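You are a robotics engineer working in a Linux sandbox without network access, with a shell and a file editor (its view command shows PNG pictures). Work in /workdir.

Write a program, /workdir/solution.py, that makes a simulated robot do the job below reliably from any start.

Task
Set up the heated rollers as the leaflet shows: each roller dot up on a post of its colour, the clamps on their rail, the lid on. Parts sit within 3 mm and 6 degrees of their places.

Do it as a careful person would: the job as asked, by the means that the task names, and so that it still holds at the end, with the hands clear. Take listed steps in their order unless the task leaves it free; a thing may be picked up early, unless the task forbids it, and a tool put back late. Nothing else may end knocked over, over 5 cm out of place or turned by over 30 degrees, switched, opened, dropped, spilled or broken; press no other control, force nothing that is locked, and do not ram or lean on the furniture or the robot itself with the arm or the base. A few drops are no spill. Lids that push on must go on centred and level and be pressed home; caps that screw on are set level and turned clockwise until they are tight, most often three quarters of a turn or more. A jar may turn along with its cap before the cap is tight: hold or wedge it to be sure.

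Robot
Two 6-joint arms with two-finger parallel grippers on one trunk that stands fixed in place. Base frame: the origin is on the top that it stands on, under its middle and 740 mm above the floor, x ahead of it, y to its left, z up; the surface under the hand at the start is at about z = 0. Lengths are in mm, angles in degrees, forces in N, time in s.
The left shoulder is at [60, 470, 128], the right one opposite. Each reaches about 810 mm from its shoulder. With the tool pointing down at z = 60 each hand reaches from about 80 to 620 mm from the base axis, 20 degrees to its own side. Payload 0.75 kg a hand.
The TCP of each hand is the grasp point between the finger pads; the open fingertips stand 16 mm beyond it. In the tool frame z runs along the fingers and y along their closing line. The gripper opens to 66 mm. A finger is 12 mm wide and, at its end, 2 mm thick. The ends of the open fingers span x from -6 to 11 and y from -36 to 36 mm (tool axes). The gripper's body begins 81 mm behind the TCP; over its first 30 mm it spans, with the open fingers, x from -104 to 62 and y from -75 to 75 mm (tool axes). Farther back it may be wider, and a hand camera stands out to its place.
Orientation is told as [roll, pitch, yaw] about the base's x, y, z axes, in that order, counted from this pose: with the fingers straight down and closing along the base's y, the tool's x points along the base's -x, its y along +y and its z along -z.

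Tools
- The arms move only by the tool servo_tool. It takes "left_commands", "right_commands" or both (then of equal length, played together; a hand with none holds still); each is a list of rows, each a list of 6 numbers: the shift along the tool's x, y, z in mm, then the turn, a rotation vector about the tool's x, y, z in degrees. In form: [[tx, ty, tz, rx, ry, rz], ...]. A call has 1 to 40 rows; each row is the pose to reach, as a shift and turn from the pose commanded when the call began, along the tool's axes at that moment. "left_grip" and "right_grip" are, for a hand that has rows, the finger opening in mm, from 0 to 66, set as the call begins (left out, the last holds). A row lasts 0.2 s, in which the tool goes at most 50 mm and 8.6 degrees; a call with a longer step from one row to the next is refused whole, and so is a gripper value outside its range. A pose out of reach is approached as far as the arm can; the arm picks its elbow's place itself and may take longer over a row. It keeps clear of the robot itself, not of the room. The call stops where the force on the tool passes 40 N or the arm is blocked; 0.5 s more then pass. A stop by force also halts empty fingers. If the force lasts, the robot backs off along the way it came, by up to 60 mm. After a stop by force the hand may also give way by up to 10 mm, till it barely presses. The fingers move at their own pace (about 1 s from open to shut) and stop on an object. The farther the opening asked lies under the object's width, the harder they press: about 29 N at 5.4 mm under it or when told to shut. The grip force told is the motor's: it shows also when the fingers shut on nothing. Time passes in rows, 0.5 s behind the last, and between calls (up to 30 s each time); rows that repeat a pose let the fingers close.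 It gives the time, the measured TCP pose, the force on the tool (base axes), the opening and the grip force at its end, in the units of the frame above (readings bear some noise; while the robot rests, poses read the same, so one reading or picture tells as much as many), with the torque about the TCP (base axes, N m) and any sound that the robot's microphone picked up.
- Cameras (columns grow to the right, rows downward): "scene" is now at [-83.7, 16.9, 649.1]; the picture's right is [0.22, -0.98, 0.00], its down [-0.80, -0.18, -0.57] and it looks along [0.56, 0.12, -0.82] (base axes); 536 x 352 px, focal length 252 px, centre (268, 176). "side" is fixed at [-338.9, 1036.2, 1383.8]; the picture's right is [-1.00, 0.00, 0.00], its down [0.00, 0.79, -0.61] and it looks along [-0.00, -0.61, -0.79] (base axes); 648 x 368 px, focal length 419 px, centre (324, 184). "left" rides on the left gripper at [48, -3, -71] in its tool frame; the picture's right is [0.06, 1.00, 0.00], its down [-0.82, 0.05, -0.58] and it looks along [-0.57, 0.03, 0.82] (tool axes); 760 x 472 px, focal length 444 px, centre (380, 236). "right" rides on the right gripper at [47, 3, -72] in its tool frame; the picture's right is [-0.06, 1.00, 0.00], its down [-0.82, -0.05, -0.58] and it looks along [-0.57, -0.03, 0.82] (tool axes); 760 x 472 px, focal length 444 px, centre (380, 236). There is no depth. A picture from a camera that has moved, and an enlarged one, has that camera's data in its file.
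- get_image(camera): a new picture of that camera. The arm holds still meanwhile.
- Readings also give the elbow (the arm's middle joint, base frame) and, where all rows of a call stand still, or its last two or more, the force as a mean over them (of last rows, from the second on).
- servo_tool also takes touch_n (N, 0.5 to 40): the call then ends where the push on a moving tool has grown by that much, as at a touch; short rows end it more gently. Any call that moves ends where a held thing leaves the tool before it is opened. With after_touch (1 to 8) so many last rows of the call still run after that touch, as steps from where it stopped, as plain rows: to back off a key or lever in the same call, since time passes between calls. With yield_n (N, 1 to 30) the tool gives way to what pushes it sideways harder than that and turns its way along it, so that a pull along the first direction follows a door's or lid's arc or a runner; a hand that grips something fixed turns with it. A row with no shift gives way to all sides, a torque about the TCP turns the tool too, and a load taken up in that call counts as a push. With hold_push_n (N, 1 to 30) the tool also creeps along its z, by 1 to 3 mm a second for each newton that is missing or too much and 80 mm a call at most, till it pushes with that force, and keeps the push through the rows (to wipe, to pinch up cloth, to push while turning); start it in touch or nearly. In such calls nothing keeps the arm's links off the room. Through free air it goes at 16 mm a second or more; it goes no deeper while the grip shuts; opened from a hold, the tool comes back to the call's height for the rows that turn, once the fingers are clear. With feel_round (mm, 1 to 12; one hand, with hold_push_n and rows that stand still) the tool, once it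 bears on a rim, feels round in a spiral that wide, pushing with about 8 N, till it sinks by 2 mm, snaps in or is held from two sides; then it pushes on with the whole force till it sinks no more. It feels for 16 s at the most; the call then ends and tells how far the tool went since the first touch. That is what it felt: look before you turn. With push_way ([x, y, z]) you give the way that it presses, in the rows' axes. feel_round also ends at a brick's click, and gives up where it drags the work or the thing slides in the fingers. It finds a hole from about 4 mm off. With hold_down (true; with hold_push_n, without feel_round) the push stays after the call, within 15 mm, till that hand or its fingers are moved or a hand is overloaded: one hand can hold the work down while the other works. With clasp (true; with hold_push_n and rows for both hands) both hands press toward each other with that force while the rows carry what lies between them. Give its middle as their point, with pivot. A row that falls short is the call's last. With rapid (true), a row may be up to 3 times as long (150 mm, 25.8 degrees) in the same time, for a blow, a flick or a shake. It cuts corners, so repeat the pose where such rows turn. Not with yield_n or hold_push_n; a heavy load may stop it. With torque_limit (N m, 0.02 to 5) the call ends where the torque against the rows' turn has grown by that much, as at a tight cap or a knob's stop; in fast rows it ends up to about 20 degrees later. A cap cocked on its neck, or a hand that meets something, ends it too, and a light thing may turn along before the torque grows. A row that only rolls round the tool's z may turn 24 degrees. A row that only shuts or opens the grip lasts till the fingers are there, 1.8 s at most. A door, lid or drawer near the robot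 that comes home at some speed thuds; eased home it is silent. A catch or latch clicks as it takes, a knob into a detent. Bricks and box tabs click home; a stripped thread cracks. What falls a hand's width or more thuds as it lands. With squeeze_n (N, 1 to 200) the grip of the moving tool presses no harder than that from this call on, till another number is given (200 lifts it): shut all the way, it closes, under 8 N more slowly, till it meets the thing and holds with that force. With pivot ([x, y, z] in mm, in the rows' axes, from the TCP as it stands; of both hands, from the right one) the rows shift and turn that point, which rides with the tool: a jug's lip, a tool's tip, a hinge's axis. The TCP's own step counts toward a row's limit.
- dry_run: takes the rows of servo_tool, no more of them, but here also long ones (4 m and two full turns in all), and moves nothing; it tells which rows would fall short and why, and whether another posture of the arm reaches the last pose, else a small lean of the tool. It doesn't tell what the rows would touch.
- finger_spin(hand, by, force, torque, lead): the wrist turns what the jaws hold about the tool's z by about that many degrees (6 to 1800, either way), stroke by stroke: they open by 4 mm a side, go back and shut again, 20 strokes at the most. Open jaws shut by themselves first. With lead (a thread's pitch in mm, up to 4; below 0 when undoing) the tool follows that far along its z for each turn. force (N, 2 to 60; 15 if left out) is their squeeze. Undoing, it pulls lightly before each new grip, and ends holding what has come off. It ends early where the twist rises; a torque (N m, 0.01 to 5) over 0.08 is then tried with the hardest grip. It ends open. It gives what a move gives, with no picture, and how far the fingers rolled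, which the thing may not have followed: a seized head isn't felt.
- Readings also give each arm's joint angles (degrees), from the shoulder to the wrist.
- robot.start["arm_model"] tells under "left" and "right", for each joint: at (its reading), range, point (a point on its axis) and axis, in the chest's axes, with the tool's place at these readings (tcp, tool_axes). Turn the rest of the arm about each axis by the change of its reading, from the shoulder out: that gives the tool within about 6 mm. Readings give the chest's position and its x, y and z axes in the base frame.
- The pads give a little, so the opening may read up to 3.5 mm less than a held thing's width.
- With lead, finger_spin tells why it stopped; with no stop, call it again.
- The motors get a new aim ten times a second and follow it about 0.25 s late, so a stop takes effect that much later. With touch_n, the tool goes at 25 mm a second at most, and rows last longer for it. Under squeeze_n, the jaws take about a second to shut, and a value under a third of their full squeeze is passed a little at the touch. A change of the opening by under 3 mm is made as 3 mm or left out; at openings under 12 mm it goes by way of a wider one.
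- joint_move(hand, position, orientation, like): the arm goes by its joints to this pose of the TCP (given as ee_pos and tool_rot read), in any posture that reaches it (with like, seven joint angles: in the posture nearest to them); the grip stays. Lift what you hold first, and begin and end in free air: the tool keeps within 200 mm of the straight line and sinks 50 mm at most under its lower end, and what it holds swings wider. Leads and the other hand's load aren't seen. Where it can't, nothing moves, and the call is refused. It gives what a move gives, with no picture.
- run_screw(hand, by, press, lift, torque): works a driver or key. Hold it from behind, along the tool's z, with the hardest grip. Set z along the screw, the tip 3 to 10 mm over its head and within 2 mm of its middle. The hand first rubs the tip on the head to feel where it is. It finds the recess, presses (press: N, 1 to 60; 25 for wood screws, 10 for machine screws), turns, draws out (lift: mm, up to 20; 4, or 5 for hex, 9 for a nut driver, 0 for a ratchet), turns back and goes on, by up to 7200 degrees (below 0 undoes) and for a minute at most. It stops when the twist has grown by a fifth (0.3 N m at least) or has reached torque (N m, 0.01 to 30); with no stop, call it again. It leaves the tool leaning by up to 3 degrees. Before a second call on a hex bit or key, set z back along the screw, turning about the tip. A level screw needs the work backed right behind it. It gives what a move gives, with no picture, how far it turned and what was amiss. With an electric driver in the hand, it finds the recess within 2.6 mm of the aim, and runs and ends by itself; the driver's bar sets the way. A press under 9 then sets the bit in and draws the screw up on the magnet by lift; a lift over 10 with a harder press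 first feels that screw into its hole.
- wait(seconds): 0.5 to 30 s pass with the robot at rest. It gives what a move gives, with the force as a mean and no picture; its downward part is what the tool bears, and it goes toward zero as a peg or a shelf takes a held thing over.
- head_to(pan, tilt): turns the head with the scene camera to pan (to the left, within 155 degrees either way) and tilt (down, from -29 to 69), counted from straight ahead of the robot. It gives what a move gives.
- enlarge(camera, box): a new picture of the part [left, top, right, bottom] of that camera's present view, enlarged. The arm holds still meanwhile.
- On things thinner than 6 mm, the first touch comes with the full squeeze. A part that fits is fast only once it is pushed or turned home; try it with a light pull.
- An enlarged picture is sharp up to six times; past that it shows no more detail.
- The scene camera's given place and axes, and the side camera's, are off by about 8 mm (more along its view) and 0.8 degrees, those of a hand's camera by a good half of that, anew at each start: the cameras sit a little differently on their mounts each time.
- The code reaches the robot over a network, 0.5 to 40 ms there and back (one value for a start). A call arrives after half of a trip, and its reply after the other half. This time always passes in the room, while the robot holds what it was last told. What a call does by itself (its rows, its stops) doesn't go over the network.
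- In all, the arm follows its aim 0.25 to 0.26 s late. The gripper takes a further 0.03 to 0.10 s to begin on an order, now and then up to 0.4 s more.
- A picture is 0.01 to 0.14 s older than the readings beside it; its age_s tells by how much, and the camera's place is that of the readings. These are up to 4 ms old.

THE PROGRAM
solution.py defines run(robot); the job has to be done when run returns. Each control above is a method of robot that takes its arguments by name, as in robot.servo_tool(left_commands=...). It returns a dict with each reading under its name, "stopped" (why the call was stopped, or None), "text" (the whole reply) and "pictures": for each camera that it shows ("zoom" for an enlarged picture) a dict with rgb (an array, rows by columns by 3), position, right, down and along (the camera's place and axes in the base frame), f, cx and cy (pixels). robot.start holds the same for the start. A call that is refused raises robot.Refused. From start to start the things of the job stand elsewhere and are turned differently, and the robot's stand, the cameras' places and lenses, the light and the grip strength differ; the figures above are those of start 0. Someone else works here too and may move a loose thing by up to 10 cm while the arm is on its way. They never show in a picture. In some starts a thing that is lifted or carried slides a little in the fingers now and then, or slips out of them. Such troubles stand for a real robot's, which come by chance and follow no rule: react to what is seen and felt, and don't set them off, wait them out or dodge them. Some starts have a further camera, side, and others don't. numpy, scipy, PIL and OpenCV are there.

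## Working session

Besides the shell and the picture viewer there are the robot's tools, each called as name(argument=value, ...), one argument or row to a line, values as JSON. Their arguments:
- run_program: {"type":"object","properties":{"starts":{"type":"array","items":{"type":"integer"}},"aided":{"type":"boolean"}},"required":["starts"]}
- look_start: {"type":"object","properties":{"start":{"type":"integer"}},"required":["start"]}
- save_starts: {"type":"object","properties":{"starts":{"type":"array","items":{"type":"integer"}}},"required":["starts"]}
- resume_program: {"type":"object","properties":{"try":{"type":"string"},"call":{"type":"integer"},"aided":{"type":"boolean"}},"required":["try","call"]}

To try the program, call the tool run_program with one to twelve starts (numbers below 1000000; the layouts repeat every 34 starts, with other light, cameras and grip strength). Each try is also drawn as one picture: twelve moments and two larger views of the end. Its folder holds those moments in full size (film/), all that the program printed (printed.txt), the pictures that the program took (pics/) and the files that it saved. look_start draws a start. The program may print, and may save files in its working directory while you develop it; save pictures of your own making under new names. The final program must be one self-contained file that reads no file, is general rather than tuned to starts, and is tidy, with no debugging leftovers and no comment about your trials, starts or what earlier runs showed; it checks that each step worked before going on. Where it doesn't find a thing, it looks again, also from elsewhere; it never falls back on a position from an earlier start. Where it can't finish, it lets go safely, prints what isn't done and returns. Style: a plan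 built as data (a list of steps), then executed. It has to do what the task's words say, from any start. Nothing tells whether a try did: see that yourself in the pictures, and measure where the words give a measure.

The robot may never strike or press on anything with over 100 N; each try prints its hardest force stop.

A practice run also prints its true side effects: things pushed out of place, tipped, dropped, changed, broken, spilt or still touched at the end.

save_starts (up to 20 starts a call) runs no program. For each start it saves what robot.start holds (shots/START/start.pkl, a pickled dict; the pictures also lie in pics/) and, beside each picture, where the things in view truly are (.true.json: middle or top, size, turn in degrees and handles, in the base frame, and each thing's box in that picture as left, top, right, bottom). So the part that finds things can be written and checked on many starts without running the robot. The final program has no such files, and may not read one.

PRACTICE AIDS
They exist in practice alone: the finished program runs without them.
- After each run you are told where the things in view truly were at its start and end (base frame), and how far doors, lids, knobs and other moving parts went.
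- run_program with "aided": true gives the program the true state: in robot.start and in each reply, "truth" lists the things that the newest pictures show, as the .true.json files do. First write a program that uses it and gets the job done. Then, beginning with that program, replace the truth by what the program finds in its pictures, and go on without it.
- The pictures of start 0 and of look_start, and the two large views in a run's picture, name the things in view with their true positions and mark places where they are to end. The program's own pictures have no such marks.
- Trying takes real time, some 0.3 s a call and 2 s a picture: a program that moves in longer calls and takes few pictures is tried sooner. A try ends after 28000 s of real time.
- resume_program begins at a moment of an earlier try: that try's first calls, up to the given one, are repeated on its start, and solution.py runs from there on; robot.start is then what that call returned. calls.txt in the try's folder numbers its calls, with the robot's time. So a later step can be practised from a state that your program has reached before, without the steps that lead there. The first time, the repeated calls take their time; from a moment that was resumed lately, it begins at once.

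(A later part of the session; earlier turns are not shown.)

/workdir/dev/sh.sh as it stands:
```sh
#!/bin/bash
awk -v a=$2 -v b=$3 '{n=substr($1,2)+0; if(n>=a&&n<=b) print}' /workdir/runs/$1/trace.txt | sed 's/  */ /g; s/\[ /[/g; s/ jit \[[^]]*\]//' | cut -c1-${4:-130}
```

run_program(
  starts=[46,68,69,71,72,73,74,75,76,77,78,80],
)

```text
start 46: the program ran to its end; ended at 680 s after 431 calls; force stops 0; side effects: none; picture: runs/031_start46/film.png
truly, at the start (base frame, mm): roller heater middle [298.0, 71.0, 47.0], turned -19.0 degrees; large purple hair roller middle [281.0, -185.0, 35.0], turned 90.0 degrees; large purple hair roller middle [397.0, -235.0, 35.0], turned 90.0 degrees; large purple hair roller middle [339.0, -285.0, 35.0], turned 90.0 degrees; large purple hair roller middle [455.0, -335.0, 35.0], turned 90.0 degrees; medium pink hair roller middle [455.0, -185.0, 35.0], turned 90.0 degrees; medium pink hair roller middle [339.0, -235.0, 35.0], turned 90.0 degrees; medium pink hair roller middle [397.0, -285.0, 35.0], turned 90.0 degrees; medium pink hair roller middle [137.0, -345.0, 31.0], turned 177.0 degrees; small teal hair roller middle [339.0, -185.0, 35.0], turned 90.0 degrees; small teal hair roller middle [455.0, -235.0, 35.0], turned 90.0 degrees; small teal hair roller middle [283.0, -386.0, 35.0], turned -17.0 degrees; small teal hair roller middle [397.0, -335.0, 35.0], turned 90.0 degrees; small teal hair roller middle [397.0, -185.0, 35.0], turned 90.0 degrees; yellow roller clamp middle [99.0, -237.0, 19.0], turned -177.0 degrees; yellow roller clamp middle [339.0, -383.0, 23.0], turned -15.0 degrees
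truly, at the end (base frame, mm): roller heater middle [298.0, 71.0, 47.0], turned -19.0 degrees; large purple hair roller middle [312.0, 113.0, 79.0], turned 147.0 degrees; large purple hair roller middle [362.0, 96.0, 79.0], turned 87.0 degrees; large purple hair roller middle [262.0, 130.0, 79.0], turned 131.0 degrees; large purple hair roller middle [212.0, 147.0, 79.0], turned 146.0 degrees; medium pink hair roller middle [248.0, 90.0, 79.0], turned 115.0 degrees; medium pink hair roller middle [198.0, 107.0, 79.0], turned 116.0 degrees; medium pink hair roller middle [298.0, 73.0, 79.0], turned 145.0 degrees; medium pink hair roller middle [349.0, 56.0, 79.0], turned -51.0 degrees; small teal hair roller middle [221.0, 57.0, 79.0], turned 117.0 degrees; small teal hair roller middle [181.0, 70.0, 79.0], turned 133.0 degrees; small teal hair roller middle [339.0, 17.0, 79.0], turned 25.0 degrees; small teal hair roller middle [300.0, 31.0, 79.0], turned 146.0 degrees; small teal hair roller middle [260.0, 43.0, 79.0], turned 112.0 degrees; yellow roller clamp middle [416.0, 82.0, 67.0], turned -18.0 degrees; yellow roller clamp middle [387.0, -9.0, 67.0], turned -19.0 degrees
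[325] a clamp part has gone from before the fingers
[431] The rollers, the clamps and the lid are in place.
[431] calls 431 sim 680 real 671

start 68: the program ran to its end; ended at 934 s after 558 calls; force stops 0; side effects: none; picture: runs/031_start68/film.png
truly, at the start (base frame, mm): roller heater middle [329.0, 140.0, 47.0], turned 89.0 degrees; large purple hair roller middle [281.0, -185.0, 35.0], turned 90.0 degrees; large purple hair roller middle [397.0, -235.0, 35.0], turned 90.0 degrees; large purple hair roller middle [339.0, -285.0, 35.0], turned 90.0 degrees; large purple hair roller middle [455.0, -335.0, 35.0], turned 90.0 degrees; medium pink hair roller middle [455.0, -185.0, 35.0], turned 90.0 degrees; medium pink hair roller middle [339.0, -235.0, 35.0], turned 90.0 degrees; medium pink hair roller middle [397.0, -285.0, 35.0], turned 90.0 degrees; medium pink hair roller middle [128.0, -263.0, 31.0], turned 52.0 degrees; small teal hair roller middle [339.0, -185.0, 35.0], turned 90.0 degrees; small teal hair roller middle [455.0, -235.0, 35.0], turned 90.0 degrees; small teal hair roller middle [133.0, -325.0, 31.0], turned -175.0 degrees; small teal hair roller middle [397.0, -335.0, 35.0], turned 90.0 degrees; small teal hair roller middle [397.0, -185.0, 35.0], turned 90.0 degrees; yellow roller clamp middle [191.0, -275.0, 19.0], turned -62.0 degrees; yellow roller clamp middle [339.0, -383.0, 23.0], turned -15.0 degrees
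truly, at the end (base frame, mm): roller heater middle [329.0, 140.0, 47.0], turned 89.0 degrees; large purple hair roller middle [285.0, 140.0, 79.0], turned 84.0 degrees; large purple hair roller middle [286.0, 193.0, 79.0], turned 148.0 degrees; large purple hair roller middle [283.0, 34.0, 79.0], turned 134.0 degrees; large purple hair roller middle [283.0, 88.0, 79.0], turned 149.0 degrees; medium pink hair roller middle [327.0, 193.0, 79.0], turned 153.0 degrees; medium pink hair roller middle [325.0, 34.0, 79.0], turned 59.0 degrees; medium pink hair roller middle [326.0, 140.0, 79.0], turned -179.0 degrees; medium pink hair roller middle [325.0, 87.0, 79.0], turned -175.0 degrees; small teal hair roller middle [365.0, 30.0, 79.0], turned 47.0 degrees; small teal hair roller middle [366.0, 72.0, 79.0], turned 137.0 degrees; small teal hair roller middle [367.0, 196.0, 79.0], turned -102.0 degrees; small teal hair roller middle [367.0, 155.0, 79.0], turned -148.0 degrees; small teal hair roller middle [366.0, 113.0, 79.0], turned 141.0 degrees; yellow roller clamp middle [376.0, 248.0, 67.0], turned 89.0 degrees; yellow roller clamp middle [345.0, 248.0, 67.0], turned 89.0 degrees
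[558] The rollers, the clamps and the lid are in place.
[558] calls 558 sim 934 real 832

start 69: the program ran to its end; ended at 674 s after 417 calls; force stops 0; side effects: none; picture: runs/031_start69/film.png
truly, at the start (base frame, mm): roller heater middle [285.0, 93.0, 47.0], turned -21.0 degrees; large purple hair roller middle [281.0, -185.0, 35.0], turned 90.0 degrees; large purple hair roller middle [397.0, -235.0, 35.0], turned 90.0 degrees; large purple hair roller middle [339.0, -285.0, 35.0], turned 90.0 degrees; large purple hair roller middle [455.0, -335.0, 35.0], turned 90.0 degrees; medium pink hair roller middle [455.0, -185.0, 35.0], turned 90.0 degrees; medium pink hair roller middle [339.0, -235.0, 35.0], turned 90.0 degrees; medium pink hair roller middle [397.0, -285.0, 35.0], turned 90.0 degrees; medium pink hair roller middle [121.0, -345.0, 31.0], turned -145.0 degrees; small teal hair roller middle [339.0, -185.0, 35.0], turned 90.0 degrees; small teal hair roller middle [455.0, -235.0, 35.0], turned 90.0 degrees; small teal hair roller middle [267.0, -229.0, 35.0], turned 85.0 degrees; small teal hair roller middle [397.0, -335.0, 35.0], turned 90.0 degrees; small teal hair roller middle [397.0, -185.0, 35.0], turned 90.0 degrees; yellow roller clamp middle [74.0, -248.0, 19.0], turned 66.0 degrees; yellow roller clamp middle [339.0, -383.0, 23.0], turned -15.0 degrees
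truly, at the end (base frame, mm): roller heater middle [286.0, 93.0, 47.0], turned -21.0 degrees; large purple hair roller middle [252.0, 154.0, 79.0], turned -52.0 degrees; large purple hair roller middle [351.0, 115.0, 79.0], turned -96.0 degrees; large purple hair roller middle [301.0, 135.0, 79.0], turned -82.0 degrees; large purple hair roller middle [203.0, 173.0, 79.0], turned -171.0 degrees; medium pink hair roller middle [188.0, 134.0, 79.0], turned 158.0 degrees; medium pink hair roller middle [237.0, 114.0, 79.0], turned 112.0 degrees; medium pink hair roller middle [286.0, 95.0, 79.0], turned 129.0 degrees; medium pink hair roller middle [335.0, 76.0, 79.0], turned -1.0 degrees; small teal hair roller middle [169.0, 97.0, 79.0], turned 128.0 degrees; small teal hair roller middle [208.0, 83.0, 79.0], turned 144.0 degrees; small teal hair roller middle [287.0, 52.0, 79.0], turned 106.0 degrees; small teal hair roller middle [325.0, 38.0, 79.0], turned 144.0 degrees; small teal hair roller middle [247.0, 68.0, 79.0], turned 111.0 degrees; yellow roller clamp middle [405.0, 98.0, 67.0], turned 158.0 degrees; yellow roller clamp middle [370.0, 12.0, 67.0], turned -21.0 degrees
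[417] The rollers, the clamps and the lid are in place.
[417] calls 417 sim 674 real 639

start 71: the program ran to its end; ended at 643 s after 408 calls; force stops 0; side effects: none; picture: runs/031_start71/film.png
truly, at the start (base frame, mm): roller heater middle [339.0, -34.0, 47.0], turned -3.0 degrees; large purple hair roller middle [281.0, -185.0, 35.0], turned 90.0 degrees; large purple hair roller middle [397.0, -235.0, 35.0], turned 90.0 degrees; large purple hair roller middle [339.0, -285.0, 35.0], turned 90.0 degrees; large purple hair roller middle [455.0, -335.0, 35.0], turned 90.0 degrees; medium pink hair roller middle [455.0, -185.0, 35.0], turned 90.0 degrees; medium pink hair roller middle [339.0, -235.0, 35.0], turned 90.0 degrees; medium pink hair roller middle [397.0, -285.0, 35.0], turned 90.0 degrees; medium pink hair roller middle [187.0, -281.0, 13.0], turned -3.0 degrees; small teal hair roller middle [339.0, -185.0, 35.0], turned 90.0 degrees; small teal hair roller middle [455.0, -235.0, 35.0], turned 90.0 degrees; small teal hair roller middle [201.0, -361.0, 10.0], turned 53.0 degrees; small teal hair roller middle [397.0, -335.0, 35.0], turned 90.0 degrees; small teal hair roller middle [397.0, -185.0, 35.0], turned 90.0 degrees; yellow roller clamp middle [266.0, -251.0, 23.0], turned -105.0 degrees; yellow roller clamp middle [339.0, -383.0, 23.0], turned -15.0 degrees
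truly, at the end (base frame, mm): roller heater middle [339.0, -34.0, 47.0], turned -3.0 degrees; large purple hair roller middle [341.0, 9.0, 79.0], turned 73.0 degrees; large purple hair roller middle [395.0, 7.0, 79.0], turned 71.0 degrees; large purple hair roller middle [235.0, 16.0, 79.0], turned 116.0 degrees; large purple hair roller middle [288.0, 13.0, 79.0], turned 117.0 degrees; medium pink hair roller middle [339.0, -32.0, 79.0], turned 102.0 degrees; medium pink hair roller middle [286.0, -30.0, 79.0], turned 102.0 degrees; medium pink hair roller middle [233.0, -27.0, 79.0], turned 133.0 degrees; medium pink hair roller middle [392.0, -35.0, 79.0], turned 117.0 degrees; small teal hair roller middle [227.0, -67.0, 79.0], turned 116.0 degrees; small teal hair roller middle [352.0, -73.0, 79.0], turned 131.0 degrees; small teal hair roller middle [394.0, -75.0, 79.0], turned 140.0 degrees; small teal hair roller middle [310.0, -71.0, 79.0], turned 102.0 degrees; small teal hair roller middle [268.0, -69.0, 79.0], turned 86.0 degrees; yellow roller clamp middle [448.0, -55.0, 67.0], turned -3.0 degrees; yellow roller clamp middle [446.0, -86.0, 67.0], turned -3.0 degrees
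[408] The rollers, the clamps and the lid are in place.
[408] calls 408 sim 643 real 599

start 72: the program ran to its end; ended at 525 s after 346 calls; force stops 0; side effects: none; picture: runs/031_start72/film.png
truly, at the start (base frame, mm): roller heater middle [294.0, 134.0, 47.0], turned 19.0 degrees; large purple hair roller middle [281.0, -185.0, 35.0], turned 90.0 degrees; large purple hair roller middle [397.0, -235.0, 35.0], turned 90.0 degrees; large purple hair roller middle [339.0, -285.0, 35.0], turned 90.0 degrees; large purple hair roller middle [455.0, -335.0, 35.0], turned 90.0 degrees; medium pink hair roller middle [455.0, -185.0, 35.0], turned 90.0 degrees; medium pink hair roller middle [339.0, -235.0, 35.0], turned 90.0 degrees; medium pink hair roller middle [397.0, -285.0, 35.0], turned 90.0 degrees; medium pink hair roller middle [198.0, -205.0, 31.0], turned 25.0 degrees; small teal hair roller middle [339.0, -185.0, 35.0], turned 90.0 degrees; small teal hair roller middle [455.0, -235.0, 35.0], turned 90.0 degrees; small teal hair roller middle [133.0, -371.0, 31.0], turned 152.0 degrees; small teal hair roller middle [397.0, -335.0, 35.0], turned 90.0 degrees; small teal hair roller middle [397.0, -185.0, 35.0], turned 90.0 degrees; yellow roller clamp middle [238.0, -283.0, 21.0], turned 19.0 degrees; yellow roller clamp middle [339.0, -383.0, 23.0], turned -15.0 degrees
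truly, at the end (base frame, mm): roller heater middle [208.0, 84.0, 47.0], turned 15.0 degrees; large purple hair roller middle [197.0, 127.0, 79.0], turned 119.0 degrees; large purple hair roller middle [249.0, 140.0, 79.0], turned 157.0 degrees; large purple hair roller middle [95.0, 100.0, 79.0], turned 150.0 degrees; large purple hair roller middle [146.0, 113.0, 79.0], turned 117.0 degrees; medium pink hair roller middle [157.0, 73.0, 79.0], turned 135.0 degrees; medium pink hair roller middle [208.0, 86.0, 79.0], turned 131.0 degrees; medium pink hair roller middle [106.0, 59.0, 79.0], turned 135.0 degrees; medium pink hair roller middle [260.0, 100.0, 79.0], turned 101.0 degrees; small teal hair roller middle [339.0, -185.0, 35.0], turned 90.0 degrees; small teal hair roller middle [453.0, -229.0, 35.0], turned 97.0 degrees; small teal hair roller middle [133.0, -371.0, 31.0], turned 152.0 degrees; small teal hair roller middle [397.0, -335.0, 35.0], turned 90.0 degrees; small teal hair roller middle [397.0, -185.0, 35.0], turned 90.0 degrees; yellow roller clamp middle [238.0, -283.0, 21.0], turned 19.0 degrees; yellow roller clamp middle [339.0, -383.0, 23.0], turned -15.0 degrees
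[24] the right camera does not make out the heater
[117] the heater does not show where it was
[232] the teal part is not seen in the hand
[245] the teal part is not seen in the hand
[268] the teal part is not seen in the hand
[281] the teal part is not seen in the hand
[304] the teal part is not seen in the hand
[317] the teal part is not seen in the hand
[340] the teal part is not seen in the hand
[346] Not in place: teal, teal, teal, teal, teal, clamp, clamp, clamp, clamp, lid.
[346] calls 346 sim 525 real 473

start 73: the program ran to its end; ended at 858 s after 547 calls; force stops 0; side effects: none; picture: runs/031_start73/film.png
truly, at the start (base frame, mm): roller heater middle [308.0, 109.0, 47.0], turned 19.0 degrees; large purple hair roller middle [281.0, -185.0, 35.0], turned 90.0 degrees; large purple hair roller middle [397.0, -235.0, 35.0], turned 90.0 degrees; large purple hair roller middle [339.0, -285.0, 35.0], turned 90.0 degrees; large purple hair roller middle [455.0, -335.0, 35.0], turned 90.0 degrees; medium pink hair roller middle [455.0, -185.0, 35.0], turned 90.0 degrees; medium pink hair roller middle [339.0, -235.0, 35.0], turned 90.0 degrees; medium pink hair roller middle [397.0, -285.0, 35.0], turned 90.0 degrees; medium pink hair roller middle [276.0, -250.0, 35.0], turned 22.0 degrees; small teal hair roller middle [339.0, -185.0, 35.0], turned 90.0 degrees; small teal hair roller middle [455.0, -235.0, 35.0], turned 90.0 degrees; small teal hair roller middle [277.0, -389.0, 35.0], turned -70.0 degrees; small teal hair roller middle [397.0, -335.0, 35.0], turned 90.0 degrees; small teal hair roller middle [397.0, -185.0, 35.0], turned 90.0 degrees; yellow roller clamp middle [196.0, -385.0, 19.0], turned 164.0 degrees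; yellow roller clamp middle [339.0, -383.0, 23.0], turned -15.0 degrees
truly, at the end (base frame, mm): roller heater middle [308.0, 109.0, 47.0], turned 19.0 degrees; large purple hair roller middle [294.0, 151.0, 79.0], turned 79.0 degrees; large purple hair roller middle [344.0, 167.0, 79.0], turned 168.0 degrees; large purple hair roller middle [244.0, 134.0, 79.0], turned 93.0 degrees; large purple hair roller middle [194.0, 117.0, 79.0], turned 152.0 degrees; medium pink hair roller middle [307.0, 110.0, 79.0], turned 167.0 degrees; medium pink hair roller middle [257.0, 94.0, 79.0], turned 107.0 degrees; medium pink hair roller middle [358.0, 128.0, 79.0], turned 170.0 degrees; medium pink hair roller middle [207.0, 77.0, 79.0], turned 55.0 degrees; small teal hair roller middle [256.0, 51.0, 79.0], turned 92.0 degrees; small teal hair roller middle [216.0, 37.0, 79.0], turned 124.0 degrees; small teal hair roller middle [374.0, 91.0, 79.0], turned -44.0 degrees; small teal hair roller middle [296.0, 65.0, 79.0], turned 122.0 degrees; small teal hair roller middle [335.0, 78.0, 79.0], turned 97.0 degrees; yellow roller clamp middle [397.0, 187.0, 67.0], turned 19.0 degrees; yellow roller clamp middle [427.0, 100.0, 67.0], turned 19.0 degrees
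[57] a purple roller is not where it was
[547] The rollers, the clamps and the lid are in place.
[547] calls 547 sim 858 real 770

start 74: the program ran to its end; ended at 561 s after 390 calls; force stops 0; side effects: none; picture: runs/031_start74/film.png
truly, at the start (base frame, mm): roller heater middle [318.0, -9.0, 47.0], turned 175.0 degrees; large purple hair roller middle [281.0, -185.0, 35.0], turned 90.0 degrees; large purple hair roller middle [397.0, -235.0, 35.0], turned 90.0 degrees; large purple hair roller middle [339.0, -285.0, 35.0], turned 90.0 degrees; large purple hair roller middle [455.0, -335.0, 35.0], turned 90.0 degrees; medium pink hair roller middle [455.0, -185.0, 35.0], turned 90.0 degrees; medium pink hair roller middle [339.0, -235.0, 35.0], turned 90.0 degrees; medium pink hair roller middle [397.0, -285.0, 35.0], turned 90.0 degrees; medium pink hair roller middle [183.0, -249.0, 31.0], turned -159.0 degrees; small teal hair roller middle [339.0, -185.0, 35.0], turned 90.0 degrees; small teal hair roller middle [455.0, -235.0, 35.0], turned 90.0 degrees; small teal hair roller middle [278.0, -248.0, 35.0], turned 31.0 degrees; small teal hair roller middle [397.0, -335.0, 35.0], turned 90.0 degrees; small teal hair roller middle [397.0, -185.0, 35.0], turned 90.0 degrees; yellow roller clamp middle [203.0, -364.0, 19.0], turned -83.0 degrees; yellow roller clamp middle [339.0, -383.0, 23.0], turned -15.0 degrees
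truly, at the end (base frame, mm): roller heater middle [318.0, -9.0, 47.0], turned 175.0 degrees; large purple hair roller middle [367.0, -57.0, 79.0], turned 72.0 degrees; large purple hair roller middle [314.0, -53.0, 79.0], turned 100.0 degrees; large purple hair roller middle [420.0, -62.0, 79.0], turned 120.0 degrees; large purple hair roller middle [262.0, -49.0, 79.0], turned 71.0 degrees; medium pink hair roller middle [318.0, -11.0, 79.0], turned 116.0 degrees; medium pink hair roller middle [423.0, -19.0, 79.0], turned 115.0 degrees; medium pink hair roller middle [371.0, -16.0, 79.0], turned 117.0 degrees; medium pink hair roller middle [265.0, -7.0, 79.0], turned -104.0 degrees; small teal hair roller middle [389.0, 23.0, 79.0], turned 100.0 degrees; small teal hair roller middle [430.0, 20.0, 79.0], turned 134.0 degrees; small teal hair roller middle [305.0, 30.0, 79.0], turned 72.0 degrees; small teal hair roller middle [265.0, 34.0, 79.0], turned 130.0 degrees; small teal hair roller middle [348.0, 27.0, 79.0], turned 115.0 degrees; yellow roller clamp middle [206.0, -47.0, 67.0], turned -5.0 degrees; yellow roller clamp middle [213.0, 46.0, 67.0], turned -5.0 degrees
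[390] The rollers, the clamps and the lid are in place.
[390] calls 390 sim 560 real 509

start 75: the program ran to its end; ended at 906 s after 557 calls; force stops 0; side effects: none; picture: runs/031_start75/film.png
truly, at the start (base frame, mm): roller heater middle [354.0, 116.0, 47.0], turned 36.0 degrees; large purple hair roller middle [282.0, -181.0, 35.0], turned 90.0 degrees; large purple hair roller middle [397.0, -231.0, 35.0], turned 90.0 degrees; large purple hair roller middle [339.0, -281.0, 35.0], turned 90.0 degrees; large purple hair roller middle [455.0, -331.0, 35.0], turned 90.0 degrees; medium pink hair roller middle [456.0, -181.0, 35.0], turned 90.0 degrees; medium pink hair roller middle [339.0, -231.0, 35.0], turned 90.0 degrees; medium pink hair roller middle [397.0, -281.0, 35.0], turned 90.0 degrees; medium pink hair roller middle [192.0, -280.0, 31.0], turned 124.0 degrees; small teal hair roller middle [340.0, -181.0, 35.0], turned 90.0 degrees; small teal hair roller middle [455.0, -231.0, 35.0], turned 90.0 degrees; small teal hair roller middle [201.0, -224.0, 31.0], turned -137.0 degrees; small teal hair roller middle [397.0, -331.0, 35.0], turned 90.0 degrees; small teal hair roller middle [398.0, -181.0, 35.0], turned 90.0 degrees; yellow roller clamp middle [251.0, -253.0, 21.0], turned -4.0 degrees; yellow roller clamp middle [339.0, -379.0, 23.0], turned -15.0 degrees
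truly, at the end (base frame, mm): roller heater middle [354.0, 116.0, 47.0], turned 36.0 degrees; large purple hair roller middle [328.0, 152.0, 79.0], turned 96.0 degrees; large purple hair roller middle [371.0, 183.0, 79.0], turned -176.0 degrees; large purple hair roller middle [243.0, 90.0, 79.0], turned 140.0 degrees; large purple hair roller middle [286.0, 121.0, 79.0], turned 125.0 degrees; medium pink hair roller middle [353.0, 118.0, 79.0], turned 139.0 degrees; medium pink hair roller middle [267.0, 55.0, 79.0], turned 119.0 degrees; medium pink hair roller middle [310.0, 87.0, 79.0], turned 126.0 degrees; medium pink hair roller middle [396.0, 148.0, 79.0], turned -171.0 degrees; small teal hair roller middle [355.0, 70.0, 79.0], turned 82.0 degrees; small teal hair roller middle [321.0, 45.0, 79.0], turned 126.0 degrees; small teal hair roller middle [389.0, 95.0, 79.0], turned 34.0 degrees; small teal hair roller middle [423.0, 119.0, 79.0], turned 157.0 degrees; small teal hair roller middle [287.0, 20.0, 79.0], turned 124.0 degrees; yellow roller clamp middle [469.0, 142.0, 67.0], turned 35.0 degrees; yellow roller clamp middle [452.0, 166.0, 67.0], turned 36.0 degrees
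[519] a lid part has slipped out of the fingers
[557] The rollers, the clamps and the lid are in place.
[557] calls 557 sim 906 real 786

start 76: the program ran to its end; ended at 772 s after 484 calls; force stops 0; side effects: none; picture: runs/031_start76/film.png
truly, at the start (base frame, mm): roller heater middle [288.0, 38.0, 47.0], turned -147.0 degrees; large purple hair roller middle [281.0, -185.0, 35.0], turned 90.0 degrees; large purple hair roller middle [397.0, -235.0, 35.0], turned 90.0 degrees; large purple hair roller middle [339.0, -285.0, 35.0], turned 90.0 degrees; large purple hair roller middle [455.0, -335.0, 35.0], turned 90.0 degrees; medium pink hair roller middle [455.0, -185.0, 35.0], turned 90.0 degrees; medium pink hair roller middle [339.0, -235.0, 35.0], turned 90.0 degrees; medium pink hair roller middle [397.0, -285.0, 35.0], turned 90.0 degrees; medium pink hair roller middle [194.0, -397.0, 31.0], turned 164.0 degrees; small teal hair roller middle [339.0, -185.0, 35.0], turned 90.0 degrees; small teal hair roller middle [455.0, -235.0, 35.0], turned 90.0 degrees; small teal hair roller middle [230.0, -201.0, 31.0], turned 62.0 degrees; small teal hair roller middle [397.0, -335.0, 35.0], turned 90.0 degrees; small teal hair roller middle [397.0, -185.0, 35.0], turned 90.0 degrees; yellow roller clamp middle [141.0, -309.0, 19.0], turned 151.0 degrees; yellow roller clamp middle [339.0, -383.0, 23.0], turned -15.0 degrees
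truly, at the end (base frame, mm): roller heater middle [289.0, 37.0, 47.0], turned -147.0 degrees; large purple hair roller middle [313.0, 0.0, 79.0], turned 107.0 degrees; large purple hair roller middle [268.0, -29.0, 79.0], turned 105.0 degrees; large purple hair roller middle [357.0, 30.0, 79.0], turned 123.0 degrees; large purple hair roller middle [401.0, 58.0, 79.0], turned 128.0 degrees; medium pink hair roller middle [290.0, 36.0, 79.0], turned 153.0 degrees; medium pink hair roller middle [246.0, 6.0, 79.0], turned 138.0 degrees; medium pink hair roller middle [334.0, 65.0, 79.0], turned 168.0 degrees; medium pink hair roller middle [379.0, 94.0, 79.0], turned -127.0 degrees; small teal hair roller middle [290.0, 84.0, 79.0], turned 108.0 degrees; small teal hair roller middle [324.0, 106.0, 79.0], turned 154.0 degrees; small teal hair roller middle [359.0, 129.0, 79.0], turned 110.0 degrees; small teal hair roller middle [220.0, 37.0, 79.0], turned 167.0 degrees; small teal hair roller middle [255.0, 60.0, 79.0], turned 152.0 degrees; yellow roller clamp middle [223.0, -61.0, 67.0], turned -147.0 degrees; yellow roller clamp middle [172.0, 17.0, 67.0], turned 33.0 degrees
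[153] the pink part does not go in
[484] The rollers, the clamps and the lid are in place.
[484] calls 484 sim 772 real 750

start 77: the program ran to its end; ended at 767 s after 488 calls; force stops 0; side effects: none; picture: runs/031_start77/film.png
truly, at the start (base frame, mm): roller heater middle [300.0, 41.0, 47.0], turned 87.0 degrees; large purple hair roller middle [281.0, -185.0, 35.0], turned 90.0 degrees; large purple hair roller middle [397.0, -235.0, 35.0], turned 90.0 degrees; large purple hair roller middle [339.0, -285.0, 35.0], turned 90.0 degrees; large purple hair roller middle [455.0, -335.0, 35.0], turned 90.0 degrees; medium pink hair roller middle [455.0, -185.0, 35.0], turned 90.0 degrees; medium pink hair roller middle [339.0, -235.0, 35.0], turned 90.0 degrees; medium pink hair roller middle [397.0, -285.0, 35.0], turned 90.0 degrees; medium pink hair roller middle [184.0, -409.0, 31.0], turned -78.0 degrees; small teal hair roller middle [339.0, -185.0, 35.0], turned 90.0 degrees; small teal hair roller middle [455.0, -235.0, 35.0], turned 90.0 degrees; small teal hair roller middle [127.0, -236.0, 31.0], turned -81.0 degrees; small teal hair roller middle [397.0, -335.0, 35.0], turned 90.0 degrees; small teal hair roller middle [397.0, -185.0, 35.0], turned 90.0 degrees; yellow roller clamp middle [85.0, -191.0, 19.0], turned 76.0 degrees; yellow roller clamp middle [339.0, -383.0, 23.0], turned -15.0 degrees
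truly, at the end (base frame, mm): roller heater middle [300.0, 41.0, 47.0], turned 87.0 degrees; large purple hair roller middle [254.0, -10.0, 79.0], turned 103.0 degrees; large purple hair roller middle [257.0, 42.0, 79.0], turned 116.0 degrees; large purple hair roller middle [252.0, -63.0, 79.0], turned 116.0 degrees; large purple hair roller middle [258.0, 95.0, 79.0], turned 136.0 degrees; medium pink hair roller middle [298.0, 41.0, 79.0], turned 55.0 degrees; medium pink hair roller middle [294.0, -65.0, 79.0], turned 72.0 degrees; medium pink hair roller middle [296.0, -12.0, 79.0], turned 89.0 degrees; medium pink hair roller middle [301.0, 93.0, 79.0], turned 101.0 degrees; small teal hair roller middle [337.0, 12.0, 79.0], turned 102.0 degrees; small teal hair roller middle [339.0, 54.0, 79.0], turned 119.0 degrees; small teal hair roller middle [341.0, 96.0, 79.0], turned -158.0 degrees; small teal hair roller middle [335.0, -30.0, 79.0], turned 163.0 degrees; small teal hair roller middle [333.0, -71.0, 79.0], turned 72.0 degrees; yellow roller clamp middle [320.0, 149.0, 67.0], turned 88.0 degrees; yellow roller clamp middle [351.0, 147.0, 67.0], turned 87.0 degrees
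[411] a clamp part has gone from before the fingers
[488] The rollers, the clamps and the lid are in place.
[488] calls 488 sim 767 real 675

start 78: the program ran to its end; ended at 844 s after 519 calls; force stops 0; side effects: none; picture: runs/031_start78/film.png
truly, at the start (base frame, mm): roller heater middle [318.0, 55.0, 47.0], turned 30.0 degrees; large purple hair roller middle [281.0, -185.0, 35.0], turned 90.0 degrees; large purple hair roller middle [397.0, -235.0, 35.0], turned 90.0 degrees; large purple hair roller middle [339.0, -285.0, 35.0], turned 90.0 degrees; large purple hair roller middle [455.0, -335.0, 35.0], turned 90.0 degrees; medium pink hair roller middle [455.0, -185.0, 35.0], turned 90.0 degrees; medium pink hair roller middle [339.0, -235.0, 35.0], turned 90.0 degrees; medium pink hair roller middle [397.0, -285.0, 35.0], turned 90.0 degrees; medium pink hair roller middle [191.0, -383.0, 31.0], turned -82.0 degrees; small teal hair roller middle [339.0, -185.0, 35.0], turned 90.0 degrees; small teal hair roller middle [455.0, -235.0, 35.0], turned 90.0 degrees; small teal hair roller middle [282.0, -240.0, 35.0], turned -67.0 degrees; small teal hair roller middle [397.0, -335.0, 35.0], turned 90.0 degrees; small teal hair roller middle [397.0, -185.0, 35.0], turned 90.0 degrees; yellow roller clamp middle [201.0, -232.0, 19.0], turned -122.0 degrees; yellow roller clamp middle [339.0, -383.0, 23.0], turned -15.0 degrees
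truly, at the end (base frame, mm): roller heater middle [318.0, 55.0, 47.0], turned 30.0 degrees; large purple hair roller middle [251.0, 66.0, 79.0], turned 106.0 degrees; large purple hair roller middle [342.0, 120.0, 79.0], turned -76.0 degrees; large purple hair roller middle [205.0, 39.0, 79.0], turned 136.0 degrees; large purple hair roller middle [295.0, 92.0, 79.0], turned 159.0 degrees; medium pink hair roller middle [318.0, 56.0, 79.0], turned 119.0 degrees; medium pink hair roller middle [272.0, 29.0, 79.0], turned 120.0 degrees; medium pink hair roller middle [226.0, 2.0, 79.0], turned 150.0 degrees; medium pink hair roller middle [363.0, 83.0, 79.0], turned 143.0 degrees; small teal hair roller middle [243.0, -34.0, 79.0], turned 119.0 degrees; small teal hair roller middle [314.0, 9.0, 79.0], turned 120.0 degrees; small teal hair roller middle [387.0, 50.0, 79.0], turned -112.0 degrees; small teal hair roller middle [351.0, 30.0, 79.0], turned 105.0 degrees; small teal hair roller middle [278.0, -13.0, 79.0], turned 104.0 degrees; yellow roller clamp middle [388.0, 150.0, 67.0], turned -149.0 degrees; yellow roller clamp middle [436.0, 71.0, 67.0], turned 31.0 degrees
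[74] a purple part has slipped out of the fingers
[426] the clamp part has turned in the fingers
[519] The rollers, the clamps and the lid are in place.
[519] calls 519 sim 844 real 768

start 80: the program ran to its end; ended at 715 s after 452 calls; force stops 0; side effects: none; picture: runs/031_start80/film.png
truly, at the start (base frame, mm): roller heater middle [298.0, 71.0, 47.0], turned -19.0 degrees; large purple hair roller middle [281.0, -185.0, 35.0], turned 90.0 degrees; large purple hair roller middle [397.0, -235.0, 35.0], turned 90.0 degrees; large purple hair roller middle [339.0, -285.0, 35.0], turned 90.0 degrees; large purple hair roller middle [455.0, -335.0, 35.0], turned 90.0 degrees; medium pink hair roller middle [455.0, -185.0, 35.0], turned 90.0 degrees; medium pink hair roller middle [339.0, -235.0, 35.0], turned 90.0 degrees; medium pink hair roller middle [397.0, -285.0, 35.0], turned 90.0 degrees; medium pink hair roller middle [137.0, -345.0, 31.0], turned 177.0 degrees; small teal hair roller middle [339.0, -185.0, 35.0], turned 90.0 degrees; small teal hair roller middle [455.0, -235.0, 35.0], turned 90.0 degrees; small teal hair roller middle [283.0, -386.0, 35.0], turned -17.0 degrees; small teal hair roller middle [397.0, -335.0, 35.0], turned 90.0 degrees; small teal hair roller middle [397.0, -185.0, 35.0], turned 90.0 degrees; yellow roller clamp middle [99.0, -237.0, 19.0], turned -177.0 degrees; yellow roller clamp middle [339.0, -383.0, 23.0], turned -15.0 degrees
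truly, at the end (base frame, mm): roller heater middle [298.0, 71.0, 47.0], turned -19.0 degrees; large purple hair roller middle [312.0, 112.0, 79.0], turned 133.0 degrees; large purple hair roller middle [362.0, 96.0, 79.0], turned 162.0 degrees; large purple hair roller middle [262.0, 130.0, 79.0], turned 131.0 degrees; large purple hair roller middle [211.0, 147.0, 79.0], turned 146.0 degrees; medium pink hair roller middle [248.0, 90.0, 79.0], turned 113.0 degrees; medium pink hair roller middle [198.0, 108.0, 79.0], turned 116.0 degrees; medium pink hair roller middle [299.0, 73.0, 79.0], turned 146.0 degrees; medium pink hair roller middle [349.0, 56.0, 79.0], turned -51.0 degrees; small teal hair roller middle [221.0, 57.0, 79.0], turned 116.0 degrees; small teal hair roller middle [181.0, 71.0, 79.0], turned 134.0 degrees; small teal hair roller middle [339.0, 17.0, 79.0], turned 8.0 degrees; small teal hair roller middle [300.0, 30.0, 79.0], turned 145.0 degrees; small teal hair roller middle [260.0, 43.0, 79.0], turned 111.0 degrees; yellow roller clamp middle [416.0, 80.0, 67.0], turned 161.0 degrees; yellow roller clamp middle [387.0, -7.0, 67.0], turned -19.0 degrees
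[452] The rollers, the clamps and the lid are in place.
[452] calls 452 sim 715 real 712
```

```bash
cd /workdir; cat runs/031_start72/printed.txt | head -50; sh dev/sh.sh 031_start72 20 30; sh dev/sh.sh 031_start72 108 122; sh dev/sh.sh 031_start72 215 250
```

```text
[24] the right camera does not make out the heater
[117] the heater does not show where it was
[232] the teal part is not seen in the hand
[245] the teal part is not seen in the hand
[268] the teal part is not seen in the hand
[281] the teal part is not seen in the hand
[304] the teal part is not seen in the hand
[317] the teal part is not seen in the hand
[340] the teal part is not seen in the hand
[346] Not in place: teal, teal, teal, teal, teal, clamp, clamp, clamp, clamp, lid.
[346] calls 346 sim 525 real 473
[20 35s] travel r [228.9 86.3 196.2] lean 30 q [78. 28. 60. -14. 66. -142.] miss [-3.2 1.7 3.5]
[21 35s] look r marks 10 found 0 heater 0 res 0.0/0.0 H [295.1 133.2 18.9]
[23 42s] travel r [233.8 -26.3 172.2] lean 40 q [65. 1. 109. 14. 31. -16.] miss [1.2 -1.7 0.9]
[24 42s] look r marks 4 found 0 heater 0 res 0.0/0.0 H [295.1 133.2 18.9]
[24 42s] TROUBLE the right camera does not make out the heater
[108 173s] look r marks 2 found 2 heater 2 res 0.0/0.0 H [210.4 83.1 14.3]
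[108 173s] PICK ('purple', 53.0, 43.0) r at [397.1 -238.9 2.7] lean 30 w 33.0
[109 178s] travel r [369.5 -238.9 111.8] lean 30 q [47. -3. 122. -28. 43. 68.] miss [-0.4 -0.8 -0.8]
[110 178s] look r marks 5 found 5 heater 0 res 0.0/0.1 H [210.4 83.1 14.3]
[110 178s] PICK ('purple', 53.0, 43.0) r at [396.9 -238.9 2.8] lean 30 w 33.0
[111 180s] glide r z90 miss [0.5 1. 1.1] rot [0. 0.2 0.2] F [0.2 0.3 1.4]
[112 180s] cover 0.88
[113 182s] glide r z62 miss [-0.8 0.6 0.6] rot [0.3 0.2 -0. ] F [0.5 0.7 1.2]
[114 183s] grip 0 -> 32.0 30.5
[115 184s] glide r z142 miss [-0.8 0.2 -0.3] rot [0.3 0.1 -0.1] F [0. -0.8 -2.3]
[115 184s] PUT ('purple', 53.0, 43.0) home [248.6 135.4 107.7] lean 30
[116 190s] travel r [191.4 79.5 187.7] lean 30 q [82. 25. 67. -17. 64. 44.] miss [-1.4 -1.6 -2. ]
[117 190s] look r marks 1 found 0 heater 0 res 0.0/0.0 H [210.4 83.1 14.3]
[117 190s] cover 0.93
[117 190s] fit purple agree 216 d [-0.2 0.2 -0.5] [-0.3 -0.6 -0. ] at [192.8 79.9 156.3]
[117 190s] TROUBLE the heater does not show where it was
[215 330s] glide r z165 miss [0.1 -0.3 2. ] rot [0. 0.1 0. ] F [1.4 4.5 1.5]
[216 331s] glide r z143 miss [-0. -0. -6.] rot [-0.4 0. -0.1] F [3.5 8.6 -0.2]
[217 333s] glide r z109 miss [-0.5 0. 1.2] rot [-0. -0.2 0.4] F [0.5 0.8 1.6]
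[218 334s] grip 39.0 -> 38.9 0.0
[219 335s] glide r z159 miss [0.8 0.2 2.5] rot [-0. -0.2 -0. ] F [-2.4 -6.8 -2.7]
[220 336s] travel r [261.6 96.9 157.2] lean 20 q [71. 38. 48. -1. 73. 13.] miss [-0.4 0.1 -3.7]
[221 336s] look r marks 1 found 1 heater 1 res 0.0/0.0 H [210.7 83.1 14.3]
[221 336s] PICK ('teal', -110.05, -38.9) r at [455.2 -239.4 2.7] lean 10 w 21.0
[222 341s] travel r [456. -238.9 112.1] lean 10 q [29. 15. 93. 3. 61. 0.] miss [0.5 -1.1 -2.3]
[223 342s] grip 33.0 -> 32.8 0.2
[224 342s] look r marks 2 found 1 heater 0 res 0.0/0.0 H [210.7 83.1 14.3]
[224 342s] PICK ('teal', -110.05, -38.9) r at [455.2 -239.3 2.7] lean 10 w 21.0
[225 344s] glide r z90 miss [-0.5 1.8 1.7] rot [-0.2 -0.1 0. ] F [0.4 -0.2 1. ]
[226 344s] cover 0.74
[227 345s] glide r z62 miss [-2. 1.7 -0.5] rot [-0. 0.1 0.3] F [-0.4 0.6 0.6]
[228 347s] glide r z62 miss [0.8 0.4 -1.4] rot [0.2 -0.1 0. ] F [-1.1 -0.7 1.1]
[229 348s] grip 0 -> 19.8 29.6
[230 349s] glide r z141 miss [-0.8 -0.9 -2.2] rot [0. 0. -0.1] F [0.3 0.7 -1.9]
[230 349s] PUT ('teal', -110.05, -38.9) home [113. 18.9 106.2] lean 10
[231 355s] travel r [193.9 -13.9 186.2] lean 10 q [69. 20. 71. 12. 84. -64.] miss [-0.5 0.2 1.1]
[232 355s] look r marks 6 found 6 heater 6 res 0.1/0.1 H [210.7 83.1 14.3]
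[232 355s] cover 0.54
[232 355s] TROUBLE the teal part is not seen in the hand
[232 355s] fit teal agree 72 d [-1.1 0.2 2. ] [0.3 -0.8 -0. ] at [194.6 -14.8 161.7]
[242 364s] fit lid agree 109 d [-1.4 2.1 0.1] [0. -0.1 -3.9] at [443.4 392.4 52.6]
[242 364s] SURVEY H [210.7 83.1 14.3] missing {} scene [2.3 -0.8 0.6 0.4 -0. 0.4] [('clamp', array([338.5, -385.9, 2. ])), ('clamp
[242 364s] PUT ('teal', -110.05, -38.9) home [113. 18.9 106.2] lean 10
[244 374s] travel r [193.9 -13.9 186.2] lean 10 q [69. 20. 71. 12. 84. -64.] miss [0.1 -0.1 0.5]
[245 374s] look r marks 6 found 6 heater 6 res 0.1/0.1 H [210.7 83.1 14.3]
[245 374s] cover 0.55
[245 374s] TROUBLE the teal part is not seen in the hand
[245 374s] fit teal agree 71 d [-1.1 0.3 1.7] [0.2 -0.9 -0. ] at [194.9 -15.3 161. ]
[246 380s] travel r [456.1 -239. 140.7] lean 10 q [29. 14. 89. 3. 66. 0.] miss [0.3 -0.7 -1.6]
[247 382s] glide r z77 miss [0.6 0.7 1.6] rot [-0.2 0. 0.1] F [0.3 0.4 1.4]
[248 383s] glide r z60 miss [0.4 0.8 0.6] rot [0.3 -0.3 -0.1] F [0.1 -0.5 8.2]
[249 384s] grip 33.0 -> 32.8 0.1
[250 386s] glide r z140 miss [-0.1 -0.5 -0.8] rot [0.1 -0.1 -0.1] F [0.8 0.5 -2.1]
```

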